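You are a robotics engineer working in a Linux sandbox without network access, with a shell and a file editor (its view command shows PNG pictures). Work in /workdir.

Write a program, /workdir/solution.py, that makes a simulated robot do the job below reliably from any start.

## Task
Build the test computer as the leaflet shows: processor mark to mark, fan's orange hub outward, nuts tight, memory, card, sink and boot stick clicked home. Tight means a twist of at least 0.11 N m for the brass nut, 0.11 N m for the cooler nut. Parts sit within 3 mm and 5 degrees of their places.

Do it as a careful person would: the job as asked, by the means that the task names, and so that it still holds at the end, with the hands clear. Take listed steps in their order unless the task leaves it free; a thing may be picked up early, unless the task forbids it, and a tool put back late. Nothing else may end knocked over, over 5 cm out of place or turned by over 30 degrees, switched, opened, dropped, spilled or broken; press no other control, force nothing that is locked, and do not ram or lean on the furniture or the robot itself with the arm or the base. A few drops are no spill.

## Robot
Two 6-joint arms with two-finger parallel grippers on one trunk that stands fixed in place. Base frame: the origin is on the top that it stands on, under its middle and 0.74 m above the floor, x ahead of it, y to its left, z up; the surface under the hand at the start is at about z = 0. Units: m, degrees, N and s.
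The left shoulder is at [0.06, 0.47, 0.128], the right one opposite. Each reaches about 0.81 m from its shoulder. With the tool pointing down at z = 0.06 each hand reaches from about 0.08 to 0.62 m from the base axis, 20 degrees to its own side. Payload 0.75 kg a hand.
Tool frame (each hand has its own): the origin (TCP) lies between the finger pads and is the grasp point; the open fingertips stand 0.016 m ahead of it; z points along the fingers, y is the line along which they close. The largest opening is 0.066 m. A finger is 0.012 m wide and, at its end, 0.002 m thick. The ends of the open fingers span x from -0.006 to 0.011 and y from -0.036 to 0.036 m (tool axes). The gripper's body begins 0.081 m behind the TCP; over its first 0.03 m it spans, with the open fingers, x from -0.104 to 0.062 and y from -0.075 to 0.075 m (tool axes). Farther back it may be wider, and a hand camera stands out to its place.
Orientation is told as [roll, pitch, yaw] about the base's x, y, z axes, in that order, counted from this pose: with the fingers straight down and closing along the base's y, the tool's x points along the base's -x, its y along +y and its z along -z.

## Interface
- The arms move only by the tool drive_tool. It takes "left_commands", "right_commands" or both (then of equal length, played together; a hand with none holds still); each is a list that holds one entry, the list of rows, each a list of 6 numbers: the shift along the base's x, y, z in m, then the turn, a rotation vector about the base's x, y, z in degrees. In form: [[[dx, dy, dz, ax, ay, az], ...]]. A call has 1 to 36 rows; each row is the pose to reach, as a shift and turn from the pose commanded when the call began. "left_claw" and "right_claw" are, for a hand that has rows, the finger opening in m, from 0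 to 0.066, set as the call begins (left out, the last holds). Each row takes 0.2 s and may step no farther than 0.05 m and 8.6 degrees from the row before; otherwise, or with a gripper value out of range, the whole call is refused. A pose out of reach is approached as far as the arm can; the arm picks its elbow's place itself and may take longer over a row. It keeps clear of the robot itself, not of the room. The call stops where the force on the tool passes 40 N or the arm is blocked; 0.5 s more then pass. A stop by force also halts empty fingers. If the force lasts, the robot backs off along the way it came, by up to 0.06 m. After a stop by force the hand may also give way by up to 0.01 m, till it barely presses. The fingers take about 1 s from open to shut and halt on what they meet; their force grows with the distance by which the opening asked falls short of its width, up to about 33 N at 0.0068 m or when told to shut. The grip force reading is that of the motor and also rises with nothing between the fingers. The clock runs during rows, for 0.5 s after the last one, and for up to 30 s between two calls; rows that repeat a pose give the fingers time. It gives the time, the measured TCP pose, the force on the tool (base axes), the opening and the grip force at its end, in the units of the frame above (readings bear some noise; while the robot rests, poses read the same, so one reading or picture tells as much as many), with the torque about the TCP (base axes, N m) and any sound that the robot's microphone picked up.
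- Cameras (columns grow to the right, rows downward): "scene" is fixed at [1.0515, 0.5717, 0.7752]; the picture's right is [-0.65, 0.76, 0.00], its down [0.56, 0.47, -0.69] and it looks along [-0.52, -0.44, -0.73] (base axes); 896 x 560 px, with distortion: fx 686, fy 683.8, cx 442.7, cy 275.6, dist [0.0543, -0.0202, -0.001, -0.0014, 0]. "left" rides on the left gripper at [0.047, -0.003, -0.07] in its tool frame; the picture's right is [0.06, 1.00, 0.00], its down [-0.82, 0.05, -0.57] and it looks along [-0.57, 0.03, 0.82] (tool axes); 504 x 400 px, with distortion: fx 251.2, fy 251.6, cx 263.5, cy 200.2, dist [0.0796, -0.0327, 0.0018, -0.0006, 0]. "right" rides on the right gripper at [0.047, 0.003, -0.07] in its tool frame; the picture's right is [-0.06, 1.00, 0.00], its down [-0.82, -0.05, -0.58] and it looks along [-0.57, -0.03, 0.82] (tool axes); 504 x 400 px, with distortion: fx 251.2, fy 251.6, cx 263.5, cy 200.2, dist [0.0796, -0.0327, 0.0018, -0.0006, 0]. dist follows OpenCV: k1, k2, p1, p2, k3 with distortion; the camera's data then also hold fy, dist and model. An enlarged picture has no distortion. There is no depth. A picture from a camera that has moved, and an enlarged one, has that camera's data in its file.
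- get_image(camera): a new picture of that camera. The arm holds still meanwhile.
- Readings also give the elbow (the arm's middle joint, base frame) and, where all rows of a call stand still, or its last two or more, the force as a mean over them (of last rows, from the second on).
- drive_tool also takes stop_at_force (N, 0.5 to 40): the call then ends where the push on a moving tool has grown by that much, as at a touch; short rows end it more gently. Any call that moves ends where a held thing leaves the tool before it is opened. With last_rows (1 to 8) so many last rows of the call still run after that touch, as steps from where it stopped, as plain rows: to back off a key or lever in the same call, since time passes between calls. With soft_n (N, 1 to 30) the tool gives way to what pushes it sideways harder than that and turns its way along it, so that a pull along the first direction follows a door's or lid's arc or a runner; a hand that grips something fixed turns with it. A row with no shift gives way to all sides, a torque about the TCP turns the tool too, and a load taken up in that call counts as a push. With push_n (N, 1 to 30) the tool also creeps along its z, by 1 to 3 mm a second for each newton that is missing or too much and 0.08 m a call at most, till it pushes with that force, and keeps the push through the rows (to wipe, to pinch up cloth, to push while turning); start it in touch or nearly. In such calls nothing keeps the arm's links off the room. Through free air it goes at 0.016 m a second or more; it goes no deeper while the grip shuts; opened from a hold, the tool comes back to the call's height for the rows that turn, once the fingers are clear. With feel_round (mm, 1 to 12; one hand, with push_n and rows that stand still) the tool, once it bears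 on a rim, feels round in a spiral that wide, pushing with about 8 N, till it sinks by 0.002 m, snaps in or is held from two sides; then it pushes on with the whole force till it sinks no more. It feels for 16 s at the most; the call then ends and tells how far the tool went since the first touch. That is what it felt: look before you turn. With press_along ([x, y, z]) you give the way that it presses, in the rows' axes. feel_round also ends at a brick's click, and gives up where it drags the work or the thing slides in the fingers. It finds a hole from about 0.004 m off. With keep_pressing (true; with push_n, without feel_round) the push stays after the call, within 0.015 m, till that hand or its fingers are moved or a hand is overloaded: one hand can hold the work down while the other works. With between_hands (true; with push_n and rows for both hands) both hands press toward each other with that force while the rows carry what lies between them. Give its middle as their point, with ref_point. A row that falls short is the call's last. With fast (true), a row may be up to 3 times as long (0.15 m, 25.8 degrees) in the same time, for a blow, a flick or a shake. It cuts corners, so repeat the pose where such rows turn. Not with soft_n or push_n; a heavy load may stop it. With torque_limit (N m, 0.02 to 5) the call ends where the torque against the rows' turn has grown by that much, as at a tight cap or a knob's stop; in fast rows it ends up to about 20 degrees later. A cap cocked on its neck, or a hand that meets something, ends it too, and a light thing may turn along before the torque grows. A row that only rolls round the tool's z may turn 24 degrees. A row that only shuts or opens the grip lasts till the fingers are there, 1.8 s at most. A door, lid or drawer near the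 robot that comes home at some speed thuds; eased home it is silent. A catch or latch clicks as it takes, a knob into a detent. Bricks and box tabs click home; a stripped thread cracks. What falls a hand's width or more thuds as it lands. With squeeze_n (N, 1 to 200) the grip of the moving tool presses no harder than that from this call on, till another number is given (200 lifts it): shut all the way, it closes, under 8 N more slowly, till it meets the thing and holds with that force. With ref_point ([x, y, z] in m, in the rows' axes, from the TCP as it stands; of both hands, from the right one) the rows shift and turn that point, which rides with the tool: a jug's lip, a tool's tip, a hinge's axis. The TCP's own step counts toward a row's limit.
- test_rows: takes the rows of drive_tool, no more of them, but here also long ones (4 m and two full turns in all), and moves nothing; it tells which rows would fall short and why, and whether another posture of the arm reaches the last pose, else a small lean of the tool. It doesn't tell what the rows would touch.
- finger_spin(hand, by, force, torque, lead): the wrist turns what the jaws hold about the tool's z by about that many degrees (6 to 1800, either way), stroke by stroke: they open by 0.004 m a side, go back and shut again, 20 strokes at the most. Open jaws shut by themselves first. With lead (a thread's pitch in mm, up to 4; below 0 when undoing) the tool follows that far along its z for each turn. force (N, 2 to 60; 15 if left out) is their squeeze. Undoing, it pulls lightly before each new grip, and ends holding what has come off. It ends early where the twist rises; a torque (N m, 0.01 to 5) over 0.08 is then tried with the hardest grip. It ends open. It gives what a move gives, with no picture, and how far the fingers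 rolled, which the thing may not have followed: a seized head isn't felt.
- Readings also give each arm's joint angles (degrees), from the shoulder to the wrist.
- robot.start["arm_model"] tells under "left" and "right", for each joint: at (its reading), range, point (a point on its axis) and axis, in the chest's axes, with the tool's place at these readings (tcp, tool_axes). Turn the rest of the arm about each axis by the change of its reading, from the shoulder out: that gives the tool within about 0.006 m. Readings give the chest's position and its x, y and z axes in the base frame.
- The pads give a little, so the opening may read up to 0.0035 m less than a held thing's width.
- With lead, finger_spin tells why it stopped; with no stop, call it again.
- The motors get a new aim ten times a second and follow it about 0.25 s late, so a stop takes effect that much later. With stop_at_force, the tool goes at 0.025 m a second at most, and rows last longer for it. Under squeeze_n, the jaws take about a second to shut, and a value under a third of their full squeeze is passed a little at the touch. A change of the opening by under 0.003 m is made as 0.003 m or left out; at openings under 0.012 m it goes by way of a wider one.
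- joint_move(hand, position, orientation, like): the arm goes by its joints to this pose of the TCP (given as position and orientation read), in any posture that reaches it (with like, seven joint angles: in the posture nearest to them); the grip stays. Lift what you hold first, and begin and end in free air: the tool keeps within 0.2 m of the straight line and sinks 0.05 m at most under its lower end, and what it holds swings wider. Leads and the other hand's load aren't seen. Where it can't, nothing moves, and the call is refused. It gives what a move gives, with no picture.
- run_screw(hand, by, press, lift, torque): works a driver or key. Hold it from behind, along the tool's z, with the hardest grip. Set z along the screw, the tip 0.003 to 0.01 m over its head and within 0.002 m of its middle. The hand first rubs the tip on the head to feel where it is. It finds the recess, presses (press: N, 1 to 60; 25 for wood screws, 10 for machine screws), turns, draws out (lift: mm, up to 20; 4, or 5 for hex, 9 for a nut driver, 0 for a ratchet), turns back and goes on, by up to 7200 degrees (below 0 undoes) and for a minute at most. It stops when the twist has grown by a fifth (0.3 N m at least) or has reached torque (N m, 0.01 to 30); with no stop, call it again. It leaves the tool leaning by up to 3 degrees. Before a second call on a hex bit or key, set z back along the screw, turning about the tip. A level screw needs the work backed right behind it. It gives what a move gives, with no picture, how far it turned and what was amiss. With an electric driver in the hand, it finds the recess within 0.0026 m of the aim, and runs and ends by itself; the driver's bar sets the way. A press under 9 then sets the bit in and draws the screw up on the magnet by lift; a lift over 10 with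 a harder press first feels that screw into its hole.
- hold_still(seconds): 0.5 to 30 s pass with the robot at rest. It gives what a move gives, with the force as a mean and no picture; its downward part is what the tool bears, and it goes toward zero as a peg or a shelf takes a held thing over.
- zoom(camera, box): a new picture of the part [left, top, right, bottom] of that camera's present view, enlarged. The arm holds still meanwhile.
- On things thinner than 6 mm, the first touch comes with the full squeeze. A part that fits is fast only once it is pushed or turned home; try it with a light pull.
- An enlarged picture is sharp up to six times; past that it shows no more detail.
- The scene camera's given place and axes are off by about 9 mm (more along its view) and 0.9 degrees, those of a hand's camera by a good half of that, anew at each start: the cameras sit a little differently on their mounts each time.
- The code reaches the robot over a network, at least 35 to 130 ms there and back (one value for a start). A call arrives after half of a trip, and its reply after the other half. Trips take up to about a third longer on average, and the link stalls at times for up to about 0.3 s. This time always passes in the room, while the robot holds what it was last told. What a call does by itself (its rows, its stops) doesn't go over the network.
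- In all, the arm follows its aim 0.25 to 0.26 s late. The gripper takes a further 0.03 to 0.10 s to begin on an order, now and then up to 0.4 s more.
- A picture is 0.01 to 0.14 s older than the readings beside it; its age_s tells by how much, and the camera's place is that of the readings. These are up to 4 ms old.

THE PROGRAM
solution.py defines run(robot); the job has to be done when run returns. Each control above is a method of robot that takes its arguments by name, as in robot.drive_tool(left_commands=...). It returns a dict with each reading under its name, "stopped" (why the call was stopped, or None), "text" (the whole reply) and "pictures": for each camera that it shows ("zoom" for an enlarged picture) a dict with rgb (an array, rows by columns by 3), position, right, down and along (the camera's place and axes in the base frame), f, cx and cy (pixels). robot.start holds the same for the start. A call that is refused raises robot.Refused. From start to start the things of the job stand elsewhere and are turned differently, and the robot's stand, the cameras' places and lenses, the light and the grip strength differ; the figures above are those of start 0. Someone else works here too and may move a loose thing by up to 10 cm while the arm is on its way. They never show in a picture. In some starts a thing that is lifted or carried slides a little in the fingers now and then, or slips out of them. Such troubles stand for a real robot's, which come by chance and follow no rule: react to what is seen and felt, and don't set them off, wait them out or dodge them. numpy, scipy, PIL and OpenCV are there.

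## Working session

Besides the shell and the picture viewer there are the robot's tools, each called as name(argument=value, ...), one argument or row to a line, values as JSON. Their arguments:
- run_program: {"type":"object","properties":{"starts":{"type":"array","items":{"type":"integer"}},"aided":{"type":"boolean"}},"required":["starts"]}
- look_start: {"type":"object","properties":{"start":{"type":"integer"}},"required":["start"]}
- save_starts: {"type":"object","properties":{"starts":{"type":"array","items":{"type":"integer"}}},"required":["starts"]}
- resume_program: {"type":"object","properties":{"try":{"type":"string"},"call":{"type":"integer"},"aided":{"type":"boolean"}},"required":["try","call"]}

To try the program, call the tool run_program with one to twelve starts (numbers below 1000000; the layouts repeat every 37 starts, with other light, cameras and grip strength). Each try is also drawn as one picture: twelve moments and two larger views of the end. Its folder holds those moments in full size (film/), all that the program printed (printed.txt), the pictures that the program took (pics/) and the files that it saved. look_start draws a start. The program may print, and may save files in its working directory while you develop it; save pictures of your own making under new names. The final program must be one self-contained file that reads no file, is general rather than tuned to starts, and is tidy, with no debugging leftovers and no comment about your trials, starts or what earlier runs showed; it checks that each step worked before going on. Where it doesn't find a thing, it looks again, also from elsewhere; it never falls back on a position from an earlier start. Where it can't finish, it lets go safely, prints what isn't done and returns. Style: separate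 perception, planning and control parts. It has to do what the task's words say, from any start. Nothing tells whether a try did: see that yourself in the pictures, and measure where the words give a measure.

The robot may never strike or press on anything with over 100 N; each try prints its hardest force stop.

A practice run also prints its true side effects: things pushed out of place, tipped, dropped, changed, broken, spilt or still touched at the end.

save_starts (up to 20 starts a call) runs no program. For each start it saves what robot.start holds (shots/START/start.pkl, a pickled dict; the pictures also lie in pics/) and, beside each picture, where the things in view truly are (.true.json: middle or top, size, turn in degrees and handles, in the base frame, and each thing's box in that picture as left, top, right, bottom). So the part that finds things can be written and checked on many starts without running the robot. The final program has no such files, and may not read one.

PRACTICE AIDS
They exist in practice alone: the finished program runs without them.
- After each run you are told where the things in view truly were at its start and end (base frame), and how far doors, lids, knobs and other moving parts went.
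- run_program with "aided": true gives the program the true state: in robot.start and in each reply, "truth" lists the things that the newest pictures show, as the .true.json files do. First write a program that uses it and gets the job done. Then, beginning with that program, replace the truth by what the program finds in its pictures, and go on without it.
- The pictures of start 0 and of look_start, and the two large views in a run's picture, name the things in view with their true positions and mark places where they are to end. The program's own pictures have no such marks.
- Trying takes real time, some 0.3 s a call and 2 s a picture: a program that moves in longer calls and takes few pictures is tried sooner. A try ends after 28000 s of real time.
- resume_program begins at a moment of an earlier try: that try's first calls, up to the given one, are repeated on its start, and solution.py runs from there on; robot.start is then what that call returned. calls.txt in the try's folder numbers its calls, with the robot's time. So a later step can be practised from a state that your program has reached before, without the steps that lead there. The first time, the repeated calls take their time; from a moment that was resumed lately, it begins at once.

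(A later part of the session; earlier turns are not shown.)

```bash
cd /workdir; cat src/d_kinematics.py src/e_estimate.py src/f_eyes.py
```

```text
# ======================================================================================
# The arms: waist, shoulder, elbow, forearm roll, wrist pitch and wrist roll, seen from the shoulder
# ======================================================================================

SIDES = {"left": 1, "right": -1}
SHOULDER = np.array([0.06, 0.47, 0.128])
UPPER_ARM, FOREARM, WRIST = np.array([0.05955, 0, 0.3]), 0.3, 0.1997
FULL_STRETCH = 0.601
JOINT_LOW, JOINT_HIGH = np.radians([[-170, -98, 10, -170, 14, -170], [170, 66, 170, 170, 122, 170]])
LINK_WEIGHTS = 9.81 * np.array([0.8, 0.79, 0.32, 0.41, 0.7])


@dataclass
class Posture:
    """The joints' axes and a point on each, and the poses of upper arm, forearm and tool."""
    axes: np.ndarray
    points: np.ndarray
    links: tuple

    @property
    def tool(self):
        return self.links[-1]

    def jacobian(self, centre):
        return np.c_[np.cross(self.axes, centre - self.points), self.axes].T

    def gravity(self):
        """The torque of the links' weight about each joint."""
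        elbow, wrist, along = self.points[2], self.points[3], self.axes[5]
        centres = np.array([0.7 * elbow, 0.65 * elbow + 0.35 * wrist, 0.16 * elbow + 0.84 * wrist,
                            wrist + 0.047 * along, wrist + 0.11 * along])
        levers = np.cross(centres[None] - self.points[:, None], -Z)
        return (np.einsum("ijk,ik->ij", levers, self.axes) * LINK_WEIGHTS * np.triu(np.ones((6, 5)), -1)).sum(axis=1)


def posture(joints):
    upper = rot(Z * joints[0]) @ rot(Y * joints[1])
    fore = upper @ rot(Y * joints[2])
    rolled = fore @ rot(Z * joints[3])
    hand = rolled @ rot(Y * joints[4]) @ rot(Z * joints[5])
    elbow = upper @ UPPER_ARM
    wrist = elbow + FOREARM * fore[:, 2]
    return Posture(np.array([Z, upper[:, 1], upper[:, 1], fore[:, 2], rolled[:, 1], hand[:, 2]]),
                   np.array([np.zeros(3), np.zeros(3), elbow, wrist, wrist, wrist]),
                   (pose(upper), pose(fore, elbow), pose(hand, wrist + WRIST * hand[:, 2])))


def solve(tools):
    """Joint angles for one or many tool poses, as near as the arm gets, and the wrist's distance from the shoulder."""
    wrist = tools[..., :3, 3] - WRIST * tools[..., :3, 2]
    stretch = np.linalg.norm(wrist, axis=-1)
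    upper, offset = np.linalg.norm(UPPER_ARM), np.arctan2(UPPER_ARM[0], UPPER_ARM[2])
    bend = np.arccos((np.clip(stretch, 0.05, FULL_STRETCH) ** 2 - upper ** 2 - FOREARM ** 2) / (2 * upper * FOREARM))
    waist = np.arctan2(wrist[..., 1], wrist[..., 0])
    lean = np.arccos(wrist[..., 2] / stretch) - np.arctan2(FOREARM * np.sin(bend), upper + FOREARM * np.cos(bend))
    fore = Rotation.from_euler("ZY", np.c_[waist.ravel(), (lean + bend).ravel()]).inv().as_matrix()
    hand = fore.reshape(waist.shape + (3, 3)) @ tools[..., :3, :3]
    return np.stack([waist, lean - offset, bend + offset, np.arctan2(hand[..., 1, 2], hand[..., 0, 2]),
                     np.arccos(np.clip(hand[..., 2, 2], -1, 1)),
                     np.arctan2(hand[..., 2, 1], -hand[..., 2, 0])], axis=-1), stretch


def read_tool(reply, name):
    """The tool's pose in the base frame as the robot reads it."""
    turn = Rotation.from_euler("xyz", reply[name + "_orientation"], degrees=True).as_matrix()
    return pose(turn @ DOWN, reply[name + "_position"])


def read_joints(reply, name):
    """The joint angles that agree best with the rounded readings of the joints and of the tool."""
    side = SIDES[name]
    joints = np.radians(np.delete(reply[name + "_joint angles"], 2)) * [-side, 1, 1, -side, 1, -side]
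    now = posture(joints)
    move, turn = difference(now.tool, shift(-SHOULDER * [1, side, 1]) @ read_tool(reply, name))
    weights = np.r_[np.full(3, 0.07 * DEG / (0.04 * MM)), np.full(3, 2.0)]
    rows = np.r_[now.jacobian(now.tool[:3, 3]) * weights[:, None], np.eye(6)]
    return joints + np.linalg.lstsq(rows, np.r_[np.r_[move, turn] * weights, np.zeros(6)], rcond=None)[0]
# ======================================================================================
# Perception: one joint estimate of where the arms, the cameras and the things truly are
# ======================================================================================


class Node:
    """A pose relative to a parent. Its error is a shift and a turn in its own axes."""

    def __init__(self, parent, local):
        self.parent, self.local, self.errors = parent, local, None

    @property
    def pose(self):
        return self.local if self.parent is None else self.parent.pose @ self.local

    def lineage(self):
        return [self] + (self.parent.lineage() if self.parent else [])

    def effect(self, centre):
        """The shift at centre and the turn that each of its six errors causes."""
        place = self.pose
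        axes = place[:3, :3]
        return np.block([[axes, np.cross(axes.T, centre - place[:3, 3]).T], [np.zeros((3, 3)), axes]])

    def correct(self, step):
        self.local = self.local @ pose(rot(step[3:]), step[:3])


class Linkage(Node):
    """An arm from the shoulder to the tool. Its errors are the offsets of the joints' readings."""

    def __init__(self, parent):
        super().__init__(parent, at())
        self.joints, self.offsets = np.zeros(6), np.zeros(6)

    def effect(self, centre):
        base = self.parent.pose
        return np.kron(np.eye(2), base[:3, :3]) @ self.posture.jacobian(carry(inverse(base), centre))

    def correct(self, step):
        self.offsets = self.offsets + step
        self.place(self.joints)

    def place(self, joints):
        self.joints, self.posture = joints, posture(joints + self.offsets)
        self.local = self.posture.tool


class Thing(Node):
    def __init__(self, name, shape, parent, local, kind=None):
        super().__init__(parent, local)
        self.name, self.shape, self.kind = name, shape, kind
        self.known, self.moved = True, False

    @property
    def body(self):
        return self.shape, self.pose

    @property
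    def middle(self):
        return carry(self.pose, (self.shape.low + self.shape.high) / 2)


class Estimate:
    """A Kalman filter over the errors of a tree of nodes."""

    def __init__(self):
        self.nodes, self.covariance = [], np.zeros((0, 0))

    def add(self, node, doubt):
        node.errors = slice(len(self.covariance), len(self.covariance) + 6)
        self.nodes.append(node)
        self.covariance = np.pad(self.covariance, (0, 6))
        self.loosen(node, doubt)
        return node

    def loosen(self, node, doubt):
        self.covariance[node.errors, node.errors] += doubt

    def fade(self, node, share):
        self.covariance[node.errors] *= share
        self.covariance[:, node.errors] *= share

    def attach(self, node, parent, local, doubt):
        node.parent, node.local = parent, local
        self.fade(node, 0)
        self.loosen(node, doubt)

    def rows(self, node, reference, centre):
        rows = np.zeros((6, len(self.covariance)))
        for sign, end in ((1, node), (-1, reference)):
            for link in end.lineage():
                rows[:, link.errors] += sign * link.effect(centre)
        return rows

    def doubt(self, node, reference, centre):
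        """The covariance of one node's pose as seen from another."""
        rows = self.rows(node, reference, centre)
        return rows @ self.covariance @ rows.T + spread(0.02, 0.01)

    def update(self, node, reference, found):
        """Take in a fit of node that was made, under the present doubt, in pictures from reference."""
        rows = self.rows(node, reference, found.centre)
        cross = self.covariance @ rows.T
        prior = rows @ cross + spread(0.02, 0.01)
        information = np.linalg.solve(np.eye(6) + found.information @ spread(0.1, 0.06), found.information)
        errors = cross @ np.linalg.solve(prior, found.step)
        self.covariance -= cross @ np.linalg.solve(np.eye(6) + information @ prior, information) @ cross.T
        self.covariance = (self.covariance + self.covariance.T) / 2
        for each in self.nodes:
            each.correct(errors[each.errors])


def restated(doubt, axes, centre=np.zeros(3)):
    """A covariance about centre and along axes, both given in a node's frame, as one of the node's errors."""
    change = np.block([[axes, np.cross(axes.T, -centre).T], [np.zeros((3, 3)), axes]])
    return change @ doubt @ change.T


class Arm:
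    """What is believed about one arm, its hand and its camera."""
    WOBBLE = spread(0.7, 0.15)

    def __init__(self, name, estimate, stand, start):
        self.name, self.estimate, self.side = name, estimate, SIDES[name]
        self.nominal = shift(SHOULDER * [1, self.side, 1])
        self.shoulder = estimate.add(Node(stand, self.nominal), spread((3, 3, 1.5), (0.2, 0.2, 0.1)))
        self.linkage = estimate.add(Linkage(self.shoulder), np.diag(np.radians([1.2, 0.5, 0.6, 3, 1.3, 2.7]) ** 2))
        self.tool = estimate.add(Node(self.linkage, at()), self.WOBBLE)
        mount = inverse(read_tool(start, name)) @ camera_pose(start["pictures"][name])
        self.camera = estimate.add(Node(self.tool, mount), spread((4, 4, 6.5), 0.4))
        self.opening = WIDEST
        self.read(start)

    @property
    def joints(self):
        return self.linkage.joints

    def read(self, reply):
        """Take in new readings. What the joint offsets don't explain changes as the arm moves."""
        joints = read_joints(reply, self.name)
        travel = np.linalg.norm(joints - self.joints)
        if travel > 0.01 * DEG:
            share = np.exp(-travel / (40 * DEG))
            self.estimate.fade(self.tool, share)
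            self.estimate.loosen(self.tool, (1 - share ** 2) * self.WOBBLE + spread(0.1, 0.03))
            self.tool.local = between(at(), self.tool.local, share)
        self.linkage.place(joints)
        self.opening = reply[self.name + "_opening"]

    def joints_for(self, tools):
        """The joint readings at which the tool truly has these poses, and the arm's stretch there."""
        joints, stretch = solve(inverse(self.shoulder.pose) @ tools @ inverse(self.tool.local))
        return joints - self.linkage.offsets, stretch

    def links_at(self, joints):
        base = self.shoulder.pose
        upper, fore, tool = posture(joints + self.linkage.offsets).links
        return base @ upper, base @ fore, base @ tool @ self.tool.local

    def bodies(self, joints=None):
        *links, tool = self.links_at(self.joints if joints is None else joints)
        return hand_bodies(tool, self.opening) + list(zip(LINKS, links))


class World:
    """The arms, the scene camera and the kit. The trays' place on the table is the frame of reference."""
    RESTING = spread((0.5, 0.5, 0.15), (0.4, 0.4, 0.7))

    def __init__(self, start):
        self.estimate = estimate = Estimate()
        self.table = estimate.add(Thing("trays", trays(), None, at()), spread(0, 0))
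        self.stand = estimate.add(Node(self.table, at(-470)), spread((70, 70, 3), (0.2, 0.2, 2)))
        self.scene = estimate.add(Node(self.stand, camera_pose(start["pictures"]["scene"])), spread(9, 0.7))
        self.arms = {name: Arm(name, estimate, self.stand, start) for name in SIDES}
        self.things = [self.table]
        self.leaflet = self._add("leaflet", leaflet(), at())
        self.frame = self._add("frame", frame(), at(), doubt=spread((1, 1, 0.1), (0.05, 0.05, 0.4)))
        self.board = self._part("main board", BOARD, at(67, -320, 19.6))
        self.brass_nuts = [self._part("brass nut", BRASS_NUT, at(x, y, 4)) for x, y in ((145, 222), (145, 259), (-72, 279))]
        self.cooler_nuts = [self._part("cooler nut", COOLER_NUT, at(145, y, 4)) for y in (333, 370)]
        self.coin = self._part("coin cell", COIN, at(147, 412, 4))
        self.sink = self._part("chipset sink", SINK, at(90, 300, 4))
        self.processor = self._part("processor", PROCESSOR, at(83, 235, 12))
        self.contact_frame = self._part("contact frame", CONTACT_FRAME, at(7, 240, 12))
        self.cooler = self._part("tower cooler", COOLER, at(-90, 375, 4))
        self.fan = self._part("fan", FAN, at(-90, 235, 4))
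        self.memory = [self._part("memory stick", MEMORY, at(45, y, 4) @ pose(rot(X * -1.85 * DEG))) for y in (380, 418)]
        self.card = self._part("video card", CARD, at(-113, -340, 4))
        self.boot_stick = self._part("boot stick", BOOT_STICK, at(90, 348, 4))
        self.drives = [self._part("slim drive", DRIVE, at(10, y, 4)) for y in (300, 340)]

    def _add(self, name, shape, place, kind=None, doubt=RESTING):
        self.things.append(self.estimate.add(Thing(name, shape, self.table, place, kind), doubt))
        return self.things[-1]

    def _part(self, name, kind, place):
        return self._add(name, kind.shape, place, kind)

    def other(self, arm):
        return next(each for each in self.arms.values() if each is not arm)

    def holder(self, part):
        return next((arm for arm in self.arms.values() if part.parent is arm.tool), None)

    def family(self, root):
        """A node's things: itself and all that rides on it."""
        return [thing for thing in self.things if thing.known and root in thing.lineage()]

    def bodies(self, without=()):
        return [thing.body for thing in self.things if thing.known and thing not in without]


@dataclass(eq=False)
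class Seat:
    """Where a part is to end, relative to the thing that takes it."""
    base: Thing
    local: np.ndarray

    @property
    def pose(self):
        return self.base.pose @ self.local
# ======================================================================================
# Perception: taking pictures and finding the things in them
# ======================================================================================


class Eyes:
    """Takes pictures and lets them correct the estimate."""

    def __init__(self, robot, world):
        self.robot, self.world, self.estimate = robot, world, world.estimate
        self.plain = {name: View(picture) for name, picture in robot.start["pictures"].items()}

    def view(self, name, points=None, closest=6.0):
        """A picture from the scene camera or a hand's, enlarged on some points if they are given."""
        camera = self.world.scene if name == "scene" else self.world.arms[name].camera
        plain = self.plain[name]
        size, middle = plain.size, plain.size / 2
        if points is not None:
            plain.pose = camera.pose
            pixels = plain.project(points)[0]
            size = plain.size * np.clip(1.1 * (np.ptp(pixels, axis=0) / plain.size).max(), 1 / closest, 1)
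            middle = np.clip((pixels.min(axis=0) + pixels.max(axis=0)) / 2, size / 2, plain.size - size / 2)
        box = np.round(np.r_[middle - size / 2, middle + size / 2]).astype(int).tolist()
        return View(self.robot.zoom(camera=name, box=box)["pictures"]["zoom"], camera)

    def occluders(self, view, things):
        bodies = self.world.bodies(things)
        for arm in self.world.arms.values():
            own = view.camera is arm.camera
            bodies += hand_bodies(arm.tool.pose, arm.opening)[:4] if own else arm.bodies()
        return bodies

    def match(self, view, root, things, effort=1):
        view.pose = view.camera.pose
        trace = tracer(view, [thing.body for thing in things], self.occluders(view, things))
        points = trace(at(), 8, 100).points
        centre = points.mean(axis=0) if len(points) else root.pose[:3, 3]
        return fit(view, trace, centre, self.estimate.doubt(root, view.camera, centre), effort)

    def measure(self, view, root, things=None, slack=None, effort=1, least=0.45):
        """Fit things that hang together with root, which may have moved by slack. Tells whether they were seen."""
        things = self.world.family(root) if things is None else things
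        if slack is not None:
            self.estimate.loosen(root, slack)
        found = self.match(view, root, things, effort)
        seen = found.count >= 25 and found.support >= least and found.surprise < 7
        note("measure", view, root, things, found, seen)
        if seen:
            self.estimate.update(root, view.camera, found)
        elif slack is not None:
            self.estimate.loosen(root, -slack)
        view.pose = view.camera.pose
        return seen

    def measure_fingers(self, view, arm, effort=1):
        """Learn where the camera sits on the hand from the fingers in its picture."""
        view.pose, centre = arm.camera.pose, arm.tool.pose[:3, 3]
        found = fit(view, finger_tracer(view, arm.tool.pose, arm.opening), centre,
                    self.estimate.doubt(arm.tool, arm.camera, centre), effort)
        note("fingers", view, arm.tool, [], found, found.support > 0.6)
        if found.support > 0.6:
            found.information /= 4
            self.estimate.update(arm.tool, arm.camera, found)
        return found.support > 0.6

    def fixtures(self, without=()):
        """The trays and what stands untouched in their holders."""
        world = self.world
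        loose = world.brass_nuts + world.cooler_nuts + [world.leaflet] + list(without)
        return [world.table] + [thing for thing in world.things[1:]
                                if thing.known and thing.parent is world.table and thing not in loose and not thing.moved]

    def surroundings(self, base, part):
        """The things that give a part's place its bearings, and the node that carries them all."""
        if base is self.world.table:
            return base, self.fixtures([part])
        root = self.world.board if self.world.board in base.lineage() else self.world.frame
        return root, [thing for thing in self.world.family(root) if thing is not part]

    def inspect(self, camera, part, base, slack=None, places=(), effort=1):
        """One picture of a part, of other places for it and of what is round them. Tells what of it was seen."""
        corners = np.concatenate([carry(place, part.shape.corners) for place in (part.pose, *places)])
        view = self.view(camera, np.concatenate([corners + 0.025 * way for way in (X, -X, Y, -Y)]))
        placed = base is not None and self.measure(view, *self.surroundings(base, part))
        return placed, self.measure(view, part, slack=slack, effort=effort)

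    def confirm(self, camera, part, slack=World.RESTING):
        """Whether a part that no hand holds is seen about where it is thought to be."""
        self.estimate.loosen(self.world.frame, JOSTLED)
        return self.inspect(camera, part, part.parent, slack)[1] or self.inspect(camera, part, part.parent, ASTRAY, effort=3)[1]
```

```bash
cd /workdir; cat src/g_planning.py
```

```text
# ======================================================================================
# Planning: which hand takes a part how, and by which way the arm goes
# ======================================================================================

USABLE_STRETCH = 0.597
TAKING, LEAVING = 3 * MM, 2.5 * MM
BOARD_SPOTS = ((-54, 25, 0), (-54, -5, 0), (-54, 55, 0), (-54, 80, 0), (60, 12, 0), (-10, -66, 0), (-15, 60, 0))
PEDESTALS = ((5, 101.8, 31), (-12, 101.8, 31), (22, 101.8, 31))
PLATE_SPOTS = ((-25, 125, 12), (-70, 135, 12), (-20, 105, 12))


class Trouble(Exception):
    """A step didn't work out."""


def posture_cost(arm, tools):
    """How awkward tool poses are for an arm; infinite where it can't take them."""
    joints, stretch = arm.joints_for(tools)
    cost = 0.09 / np.maximum(FULL_STRETCH + 0.005 - stretch, 0.001) + 0.5 * (joints[..., 3] / (90 * DEG)) ** 2
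    cost += (np.maximum(38 * DEG - joints[..., 4], 0) / (12 * DEG)) ** 2 + 0.3 * (joints[..., 5] / (150 * DEG)) ** 4
    return np.where((stretch < USABLE_STRETCH) & ((joints > JOINT_LOW) & (joints < JOINT_HIGH)).all(axis=-1), cost, np.inf)


def lean_cost(tools):
    """Hands and cameras that look straight down work best."""
    sight = 0.82 * tools[..., 2, 2] - 0.57 * tools[..., 2, 0]
    lean, slant = (np.arccos(np.clip(-cosine, -1, 1)) for cosine in (tools[..., 2, 2], sight))
    return (lean / (30 * DEG)) ** 2 + 0.5 * (slant / (60 * DEG)) ** 2


def closeness_cost(bodies, obstacles, least, ample):
    free = gap(skin(bodies), obstacles, ample)
    if free < least - min(least, 2 * MM) - 0.2 * MM:
        return np.inf
    return 2 * ((ample - free) / (ample - least)) ** 2 + 2 * max(least - free, 0) / MM


def hand_cost(tool, opening, obstacles):
    """How cramped a hand is among obstacles; infinite where it touches one."""
    bodies = hand_bodies(tool, opening)
    cost = closeness_cost(bodies[2:], obstacles, 2 * MM, 12 * MM)
    return cost if cost == np.inf else cost + 0.5 * closeness_cost(bodies[:2], obstacles, 0.3 * MM, 2.5 * MM)


@dataclass
class Stance:
    """An arm with a grasp on a part that stands at a place."""
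    arm: Arm
    grasp: np.ndarray
    width: float
    place: np.ndarray
    cost: float

    @property
    def tool(self):
        return self.place @ self.grasp


def pivot_cost(kind, places, tools):
    """How hard a part's weight tries to swing it about the line between the pads."""
    lever = places[..., :3, :3] @ kind.middle + places[..., :3, 3] - tools[..., :3, :3] @ PAD - tools[..., :3, 3]
    return (kind.weight * (np.cross(lever, Z) * tools[..., :3, 1]).sum(axis=-1) / 0.03) ** 2


class Access:
    """What each of some grasps costs one arm, at the best of some places of the part and through moves from there."""

    def __init__(self, arm, kind, grasps, places, moves, obstacles, margin):
        self.arm, self.kind, self.grasps, self.places = arm, kind, grasps, np.array(places)
        self.obstacles, self.margin, self.known = obstacles, margin, {}
        self.tools = np.array([[move(place) @ grasps.tools for move in moves] for place in places])
        self.rough = posture_cost(arm, self.tools).max(axis=1) + lean_cost(self.tools[:, 0])
        self.rough += pivot_cost(kind, self.places[:, None], self.tools[:, 0]) + grasps.costs / 2

    @property
    def least(self):
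        return self.rough.min(axis=0)

    def only(self, place):
        result = copy(self)
        result.places, result.tools, result.rough = (each[[place]] for each in (self.places, self.tools, self.rough))
        return result

    def crowding(self, place, index):
        tools = self.tools[place, :, index]
        key = fingerprint(tools[0])
            opening = opened(self.grasps.widths[index], self.margin)
            cost = 0.0 if self.grasps.free(index, self.kind.shape) else np.inf
            for tool in tools:
                cost = cost if cost == np.inf else max(cost, hand_cost(tool, opening, self.obstacles))
            if cost < np.inf:
                links = self.arm.links_at(self.arm.joints_for(tools[0])[0])
                cost += closeness_cost(list(zip(LINKS, links)), self.obstacles[1:], 10 * MM, 30 * MM)
            self.known[key] = cost

    def stance(self, index):
        best, cost = 0, np.inf
        for place in np.argsort(self.rough[:, index]):
            if self.rough[place, index] >= cost:
                break
            total = self.rough[place, index] + self.crowding(place, index)
            if total < cost:
                best, cost = place, total
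        return Stance(self.arm, self.grasps.tools[index], self.grasps.widths[index], self.places[best], cost)


@dataclass
class Route:
    """A part's way to its seat: stances for taking and leaving it in turn. Hands may meet in the air."""
    stances: list
    extra: float = 0.0
    in_air: bool = False

    @property
    def cost(self):
        return sum(stance.cost for stance in self.stances) + self.extra


NO_ROUTE = Route([], 60.0)


def cheaper(*routes):
    return min(routes, key=lambda route: route.cost)


def direct_route(take, leave, best):
    """One grasp that serves at both ends, if that beats the best route so far."""
    first = take.least
    bounds = first + leave.least
    for index in np.argsort(bounds):
        if bounds[index] >= best.cost * (0.92 if best.stances else 1):
            break
        end = leave.stance(index)
        if end.cost + first[index] < best.cost:
            best = cheaper(best, Route([take.stance(index), end]))
    return best


def set_down_route(take, drop, lift, leave, best, extra=3.0):
    """The part is set down at one of the places that drop and lift share, and taken anew."""
    second = (lift.rough + leave.least).min(axis=1)
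    bounds = (take.least + drop.rough).min(axis=1) + second + extra
    for place in np.argsort(bounds)[:30]:
        if bounds[place] >= 0.85 * best.cost:
            break
        there = direct_route(take, drop.only(place), Route([], best.cost - second[place] - extra))
        if there.stances:
            onward = direct_route(lift.only(place), leave, Route([], best.cost - there.cost - extra))
            if onward.stances:
                best = Route(there.stances + onward.stances, extra)
    return best


def backed(tool, distance):
    return tool @ shift(-Z * distance)


def clash_cost(shape, giving, taking):
    """How close two hands come to each other as one takes a part over and the other draws back."""
    cost = 0.0
    for backs in ((0, 0), (0, 0.018), (0.018, 0), (0, 0.04), (0.04, 0)):
        first, second = (hand_bodies(backed(stance.grasp, back), opened(stance.width, margin))
                         for stance, back, margin in zip((giving, taking), backs, (LEAVING, TAKING)))
        if gap(skin(first + second, 2), [(shape, at())], MM) < MM:
            return np.inf
        cost = max(cost, closeness_cost(first[2:], second, 7 * MM, 20 * MM) + closeness_cost(first[:2], second, 3 * MM, 10 * MM))
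        if cost == np.inf:
            break
    return cost


def meeting(world, kind, giving, taking, obstacles):
    """Stances of the two hands at the best place in the air for passing a part."""
    across = unit(giving.grasp[:3, 2] - taking.grasp[:3, 2])
    middle = (giving.grasp[:3, 3] + taking.grasp[:3, 3]) / 2
    ahead = -Y * giving.arm.side
    lined = Rotation.align_vectors([ahead], [across])[0].as_matrix()
    turns = [rot(Z * yaw * DEG) @ rot(X * tip * DEG) @ rot(ahead * roll * DEG) @ lined
             for yaw, tip, roll in product((-20, 0, 20), (-25, 0, 25), range(0, 360, 20))]
    spots = list(product((0.34, 0.42), (-0.08, 0, 0.08), (0.23, 0.29)))
    places = world.stand.pose @ np.array([shift(spot) @ pose(turn) @ shift(-middle) for spot in spots for turn in turns])
    costs = np.zeros((2, len(places)))
    for cost, stance in zip(costs, (giving, taking)):
        tools = places @ stance.grasp
        cost += np.maximum(posture_cost(stance.arm, tools), posture_cost(stance.arm, backed(tools, 0.05)))
        cost += 0.05 * lean_cost(tools) + pivot_cost(kind, places, tools)
    for index in np.argsort(costs.sum(axis=0))[:25]:
        if costs[:, index].sum() == np.inf:
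            break
        pair = [Stance(stance.arm, stance.grasp, stance.width, places[index], cost)
                for stance, cost in zip((giving, taking), costs[:, index])]
        left, right = (stance.arm.bodies(stance.arm.joints_for(stance.tool)[0]) for stance in pair)
        moving = skin(left + right + [(kind.shape, places[index])], 3)
        if min(gap(moving, obstacles, 0.03), gap(skin(left[-2:], 2), right, 0.03), gap(skin(right[-2:], 2), left, 0.03)) >= 0.03:
            return pair
    return None


def air_route(world, take, leave, best, extra=3.0):
    """The part passes from one hand to the other in the air."""
    def apart(point):
        ends = [access.grasps.tools[:, :3] @ np.r_[point, 1] for access in (take, leave)]
        return np.linalg.norm(ends[0][:, None] - ends[1][None], axis=2)

    palms = apart(-0.1 * Z)
    extras = np.where((palms > 0.1) & (apart(PAD) > 0.009), extra + (np.maximum(0.16 - palms, 0) / 0.03) ** 2, np.inf)
    bounds = take.least[:, None] + leave.least[None] + extras + 3
    giving, taking, effort = cache(take.stance), cache(leave.stance), 0
    for first, second in zip(*np.unravel_index(np.argsort(bounds, axis=None)[:20000], bounds.shape)):
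        if bounds[first, second] >= best.cost - 0.5 or effort > (400 if best.stances else 1500):
            break
        route = Route([giving(first), taking(second)], extras[first, second], True)
        if route.cost + 3 < best.cost - 0.5:
            route.extra += clash_cost(take.kind.shape, *route.stances)
            effort += 1
        if route.cost + 3 < best.cost - 0.5:
            pair = meeting(world, take.kind, *route.stances, leave.obstacles)
            effort += 15
            if pair:
                route.stances[1:1] = pair
                best = cheaper(best, route)
    return best


def parking_places(world, part, obstacles):
    """Free places on the board and on the frame's plate where a part may stand for a while."""
    bases = [world.frame.pose @ at(*spot) for spot in PLATE_SPOTS]
    if world.board.parent is world.frame:
        flat = part.shape.high[2] < 0.02
        bases += [world.board.pose @ at(*spot) for spot in BOARD_SPOTS + (PEDESTALS if flat else ())]
    if world.cooler.parent is world.board and part.kind.size < 0.015:
        bases.append(world.cooler.pose @ at(z=106.1))
    places = [base @ at(yaw=yaw) for base in bases for yaw in np.arange(0, 360 / len(part.kind.alike), 15)]
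    points = part.shape.skin[::len(part.shape.skin) // 500 + 1]
    return [place for place in places if gap(carry(place, points) + 2.5 * MM * Z, obstacles, 2.4 * MM) >= 2.4 * MM]


def plan_route(world, part, seat):
    """The easiest way to bring a part from where it lies, or from the hand that has it, to its seat."""
    kind, obstacles, holder = part.kind, world.bodies(world.family(part)), world.holder(part)
    places = [seat.pose @ turn for turn in kind.alike]
    moves = [raised(kind.let_go * MM), raised((kind.depth + 10) * MM)]
    lifting = [raised(0), raised(0.03)]
    leaves = {arm: Access(arm, kind, kind.grasps, places, moves, obstacles, LEAVING) for arm in world.arms.values()}
    if holder:
        held = Grasps(inverse(part.local)[None], np.array([holder.opening + MM]), np.zeros(1), {0: True})
        takes = {holder: Access(holder, kind, held, [part.pose], lifting[:1], [], 0)}
        takes[holder].rough[:] = 0
        best = direct_route(takes[holder], Access(holder, kind, held, places, moves, obstacles, LEAVING), NO_ROUTE)
    else:
        takes = {arm: Access(arm, kind, kind.grasps, [part.pose], lifting, obstacles, TAKING) for arm in leaves}
        best = NO_ROUTE
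        for arm, take in takes.items():
            best = direct_route(take, leaves[arm], best)
    pairs = sorted(product(takes.values(), leaves.values()), key=lambda pair: pair[0].least.min() + pair[1].least.min())
    parking = cache(lambda: parking_places(world, part, obstacles) if kind.stands else [])
    for take, leave in pairs:
        if take.least.min() + leave.least.min() + 7 < best.cost and parking():
            drop = Access(take.arm, kind, take.grasps, parking(), lifting[:1], obstacles, LEAVING)
            lift = Access(leave.arm, kind, leave.grasps, parking(), lifting[:1], obstacles, TAKING)
            best = set_down_route(take, drop, lift, leave, best)
        if take.arm is not leave.arm and take.least.min() + leave.least.min() + 9 < best.cost:
            best = air_route(world, take, leave, best, 6.0 if kind.stands else 3.0)
    if not best.stances:
        raise Trouble(f"no way to bring the {part.name} to its place")
    return best


def plan_stroke(world, nut, seat):
    """The best long clockwise stroke about a seated nut: the stance where it starts, and its angle."""
    step, count = 7.5, 48
    every, obstacles = nut.kind.grasps, world.bodies([nut])
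    chosen = every.tools[:, 1, 1] > 0.999
    grasps = Grasps(every.tools[chosen], every.widths[chosen], every.costs[chosen])
    places = [seat.pose @ at(yaw=-step * index) for index in range(count)]
    runs = (np.arange(count)[:, None] + np.arange(25)) % count

    def best_run(costs, jumps):
        worst = np.maximum.accumulate(np.maximum(costs[runs[:, 1:]], costs[:, None]) + jumps[runs[:, :-1]], axis=1)
        scores = worst + 330 / (step * np.arange(1, 25))
        first, length = np.unravel_index(scores.argmin(), scores.shape)
        return scores.min(), first, step * (length + 1) * DEG

    options = []
    for arm in world.arms.values():
        access = Access(arm, nut.kind, grasps, places, [raised(0)], obstacles, LEAVING)
        joints = arm.joints_for(access.tools[:, 0])[0]
        jumps = np.where(np.abs(np.roll(joints, -1, axis=0) - joints).max(axis=2) > 25 * DEG, np.inf, 0)
        options += [(best_run(access.rough[:, index], jumps[:, index])[0], access, index, jumps[:, index])
                    for index in range(len(grasps.tools))]
    best, angle = Stance(None, None, 0, None, np.inf), 0
    for bound, access, index, jumps in sorted(options, key=lambda option: option[0]):
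        if bound >= best.cost:
            break
        costs = [cost + access.crowding(place, index) if cost < best.cost else np.inf
                 for place, cost in enumerate(access.rough[:, index])]
        score, first, length = best_run(np.array(costs), jumps)
        if score < best.cost:
            best, angle = Stance(access.arm, grasps.tools[index], grasps.widths[index], places[first], score), length
    if best.arm is None:
        raise Trouble(f"no room to turn the {nut.name}")
    return best, angle


def best_stance(world, kind, grasps, place, moves, obstacles, margin):
    best = Stance(None, None, 0, None, np.inf)
    for arm in world.arms.values():
        access = Access(arm, kind, grasps, [place], moves, obstacles, margin)
        bounds = access.least
        for index in np.argsort(bounds):
            if bounds[index] >= best.cost:
                break
            best = min(best, access.stance(index), key=lambda stance: stance.cost)
    if best.arm is None:
        raise Trouble("no room for the hand")
    return best


def hand_axes(leans):
    """Orientations of a hand that closes along a level line."""
    return [rot(Z * yaw * DEG) @ rot(Y * lean * DEG) @ DOWN for yaw, lean in product(range(0, 360, 15), leans)]


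def plan_press(world, part):
    """The stance in which the tips of the shut fingers touch the top of a seated part."""
    crown = np.r_[np.array(part.kind.crown) * MM, 0]
    crown[2] = part.shape.top_near(crown[:2])
    tools = [pose(axes, crown - (TIP @ axes.T)[(TIP @ axes[2]).argmin()]) for axes in hand_axes(np.arange(-45, 46, 10))]
    grasps = Grasps(np.array(tools), np.zeros(len(tools)), np.zeros(len(tools)), dict.fromkeys(range(len(tools)), True))
    return best_stance(world, replace(part.kind, weight=0), grasps, part.pose, [raised(-2 * MM), raised(0.02)],
                       world.bodies([part]), 0)


def plan_drag(world):
    """How to pull the frame a little nearer to the middle between the arms: a stance and the move, or None."""
    x, y = carry(inverse(world.stand.pose), world.frame.pose[:3, 3])[:2]
    wanted = np.array([np.clip(0.41 - x, -0.035, 0), np.clip(-0.01 - y, -0.019, 0.019), 0])
    if wanted[0] > -0.02:
        return None
    standoff = max(np.array(STANDOFFS) * MM, key=lambda spot: unit(spot - [0.005, 0.01]) @ wanted[:2])
    tools = [pose(axes, np.r_[standoff, 0.0205] - axes @ PAD) for axes in hand_axes(np.arange(-30, 31, 10))]
    grasps = Grasps(np.array(tools), np.full(len(tools), 8.5 * MM), np.zeros(len(tools)),
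                    dict.fromkeys(range(len(tools)), True))
    moves = [raised(0), lambda place: shift(wanted) @ place]
    obstacles = world.bodies([world.frame]) + [(Shape(world.frame.shape.solids[1:3]), world.frame.pose)]
    return best_stance(world, replace(BRASS_NUT, weight=0), grasps, world.frame.pose, moves, obstacles, 2 * TAKING), wanted


def raised(height):
    return lambda place: shift(Z * height) @ place


def line(arm, start, end, step=15 * MM):
    """Joint angles along a straight line of the tool, without its start."""
    move, turn = difference(start, end)
    count = int(max(np.linalg.norm(move) / step, np.linalg.norm(turn) / (5 * DEG))) + 1
    tools = np.array([between(start, end, (index + 1) / count) for index in range(count)])
    return list(np.clip(arm.joints_for(tools)[0], JOINT_LOW - 4 * DEG, JOINT_HIGH + 4 * DEG))


def stride(start, end):
    """A length for the way between two sets of joint angles, in which turns of the tool count too."""
    move, turn = difference(posture(start).tool, posture(end).tool)
    return max(np.linalg.norm(move), 0.32 * np.linalg.norm(turn), 0.2 * np.abs(end - start).max())


def paced(waypoints, longest, shortest):
    """Points along a path in joint space, closer together near its ends, with their distance from the nearer end."""
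    fine = [waypoints[0]]
    for start, end in zip(waypoints, waypoints[1:]):
        count = int(np.abs(end - start).max() / (8 * DEG)) + 1
        fine += [start + (end - start) * (index + 1) / count for index in range(count)]
    marks = np.cumsum([0] + [stride(start, end) + 1e-9 for start, end in zip(fine, fine[1:])])
    spots = [0.0]
    while spots[-1] < marks[-1]:
        spots.append(spots[-1] + min(longest, shortest + 0.6 * spots[-1], shortest + 0.4 * (marks[-1] - spots[-1])))
    spots = np.array(spots[1:]) * marks[-1] / spots[-1]
    return np.array([np.interp(spots, marks, column) for column in np.transpose(fine)]).T, np.minimum(spots, marks[-1] - spots)


class Router:
    """Finds a way for one arm and its load past the things and the other arm."""
    MARGIN = 14 * MM

    def __init__(self, world, arm, opening):
        load = world.family(arm.tool)
        self.arm = arm
        self.obstacles = world.bodies(load) + world.other(arm).bodies()
        carried = [(thing.shape, inverse(arm.tool.pose) @ thing.pose) for thing in load]
        self.points = np.concatenate([skin(hand_bodies(at(), opening), 3)] + [
            carry(place, shape.skin[::len(shape.skin) // 700 + 1]) for shape, place in carried])

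    def room(self, joints):
        *links, tool = self.arm.links_at(joints)
        return min(gap(carry(tool, self.points), self.obstacles, self.MARGIN),
                   gap(skin(zip(LINKS, links), 4), self.obstacles[1:], self.MARGIN))

    def shortfall(self, waypoints, least, enough):
        """By how much the path comes too close to something; near its ends it may be as close as they are."""
        worst = 0.0
        for joints, distance in zip(*paced(waypoints, 22 * MM, 8 * MM)):
            worst = max(worst, min(self.MARGIN - MM, least - 1.5 * MM + 0.08 * distance) - self.room(joints))
            if worst > enough:
                break
        return worst

    def ways(self, start, end):
        arm = self.arm
        first, last = arm.links_at(start)[2], arm.links_at(end)[2]
        yield [start, end]
        for height in (0.09, 0.14, 0.19, 0.25, 0.32, 0.39):
            up, over = (shift(Z * max(height - tool[2, 3], 0)) @ tool for tool in (first, last))
            rise, fall = line(arm, first, up, 0.03), line(arm, over, last, 0.03)[:-1] + [end]
            top = line(arm, over, over)
            yield [start] + rise + top + fall
            if height > 0.2:
                middle = np.r_[(start[0] + end[0]) / 2, arm.joints_for(rest_pose(arm, 0.45, height))[0][1:]]
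                yield [start] + rise + [middle] + top + fall

    def way(self, start, end):
        """The first of some ever higher ways that is free, or else the least cramped, and its shortfall."""
        least = min(self.room(start), self.room(end))
        best, worst = None, np.inf
        for waypoints in self.ways(start, end):
            shortfall = self.shortfall(waypoints, least, worst if worst < np.inf else 0.02)
            if shortfall < worst:
                best, worst = waypoints, shortfall
            if worst == 0:
                break
        return best, worst


def rest_pose(arm, reach=0.22, height=0.27):
    """The hand in front of its shoulder, out of the other's way and out of the scene camera's sight lines."""
    return arm.shoulder.pose @ pose(rot(Y * -12 * DEG) @ DOWN, [reach, 0.03 * arm.side, height - SHOULDER[2]])


def lookout(world, arm, point, distance, bearing=None):
    """A tool pose from which the arm's camera sees a point past the fingers, if need be from a given side; or None."""
    sight = unit(arm.camera.local[:3, :3] @ [0, -0.33, 1])
    tools, costs = [], []
    for heading, slant, roll in product(np.arange(-180, 180, 30), (0, 20, 40), np.arange(-180, 180, 30)):
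        along = rot(Z * heading * DEG) @ rot(Y * -slant * DEG) @ -Z
        turn = np.cross(sight, along)
        axes = rot(along * roll * DEG) @ rot(unit(turn) * np.arccos(sight @ along))
        tools.append(pose(axes, point - distance * along - axes @ arm.camera.local[:3, 3]))
        costs.append((slant / 40) ** 2 if bearing is None else 12 * np.sum((along - bearing) ** 2))
    tools = np.array(tools)
    costs = np.array(costs) + posture_cost(arm, tools) + 0.3 * lean_cost(tools)
    costs += np.abs(arm.joints_for(tools)[0] - arm.joints).max(axis=1) / (120 * DEG)
    router = Router(world, arm, WIDEST)
    for index in np.argsort(costs)[:40]:
        if costs[index] < np.inf and router.room(arm.joints_for(tools[index])[0]) >= router.MARGIN:
            return tools[index]
    return None
```

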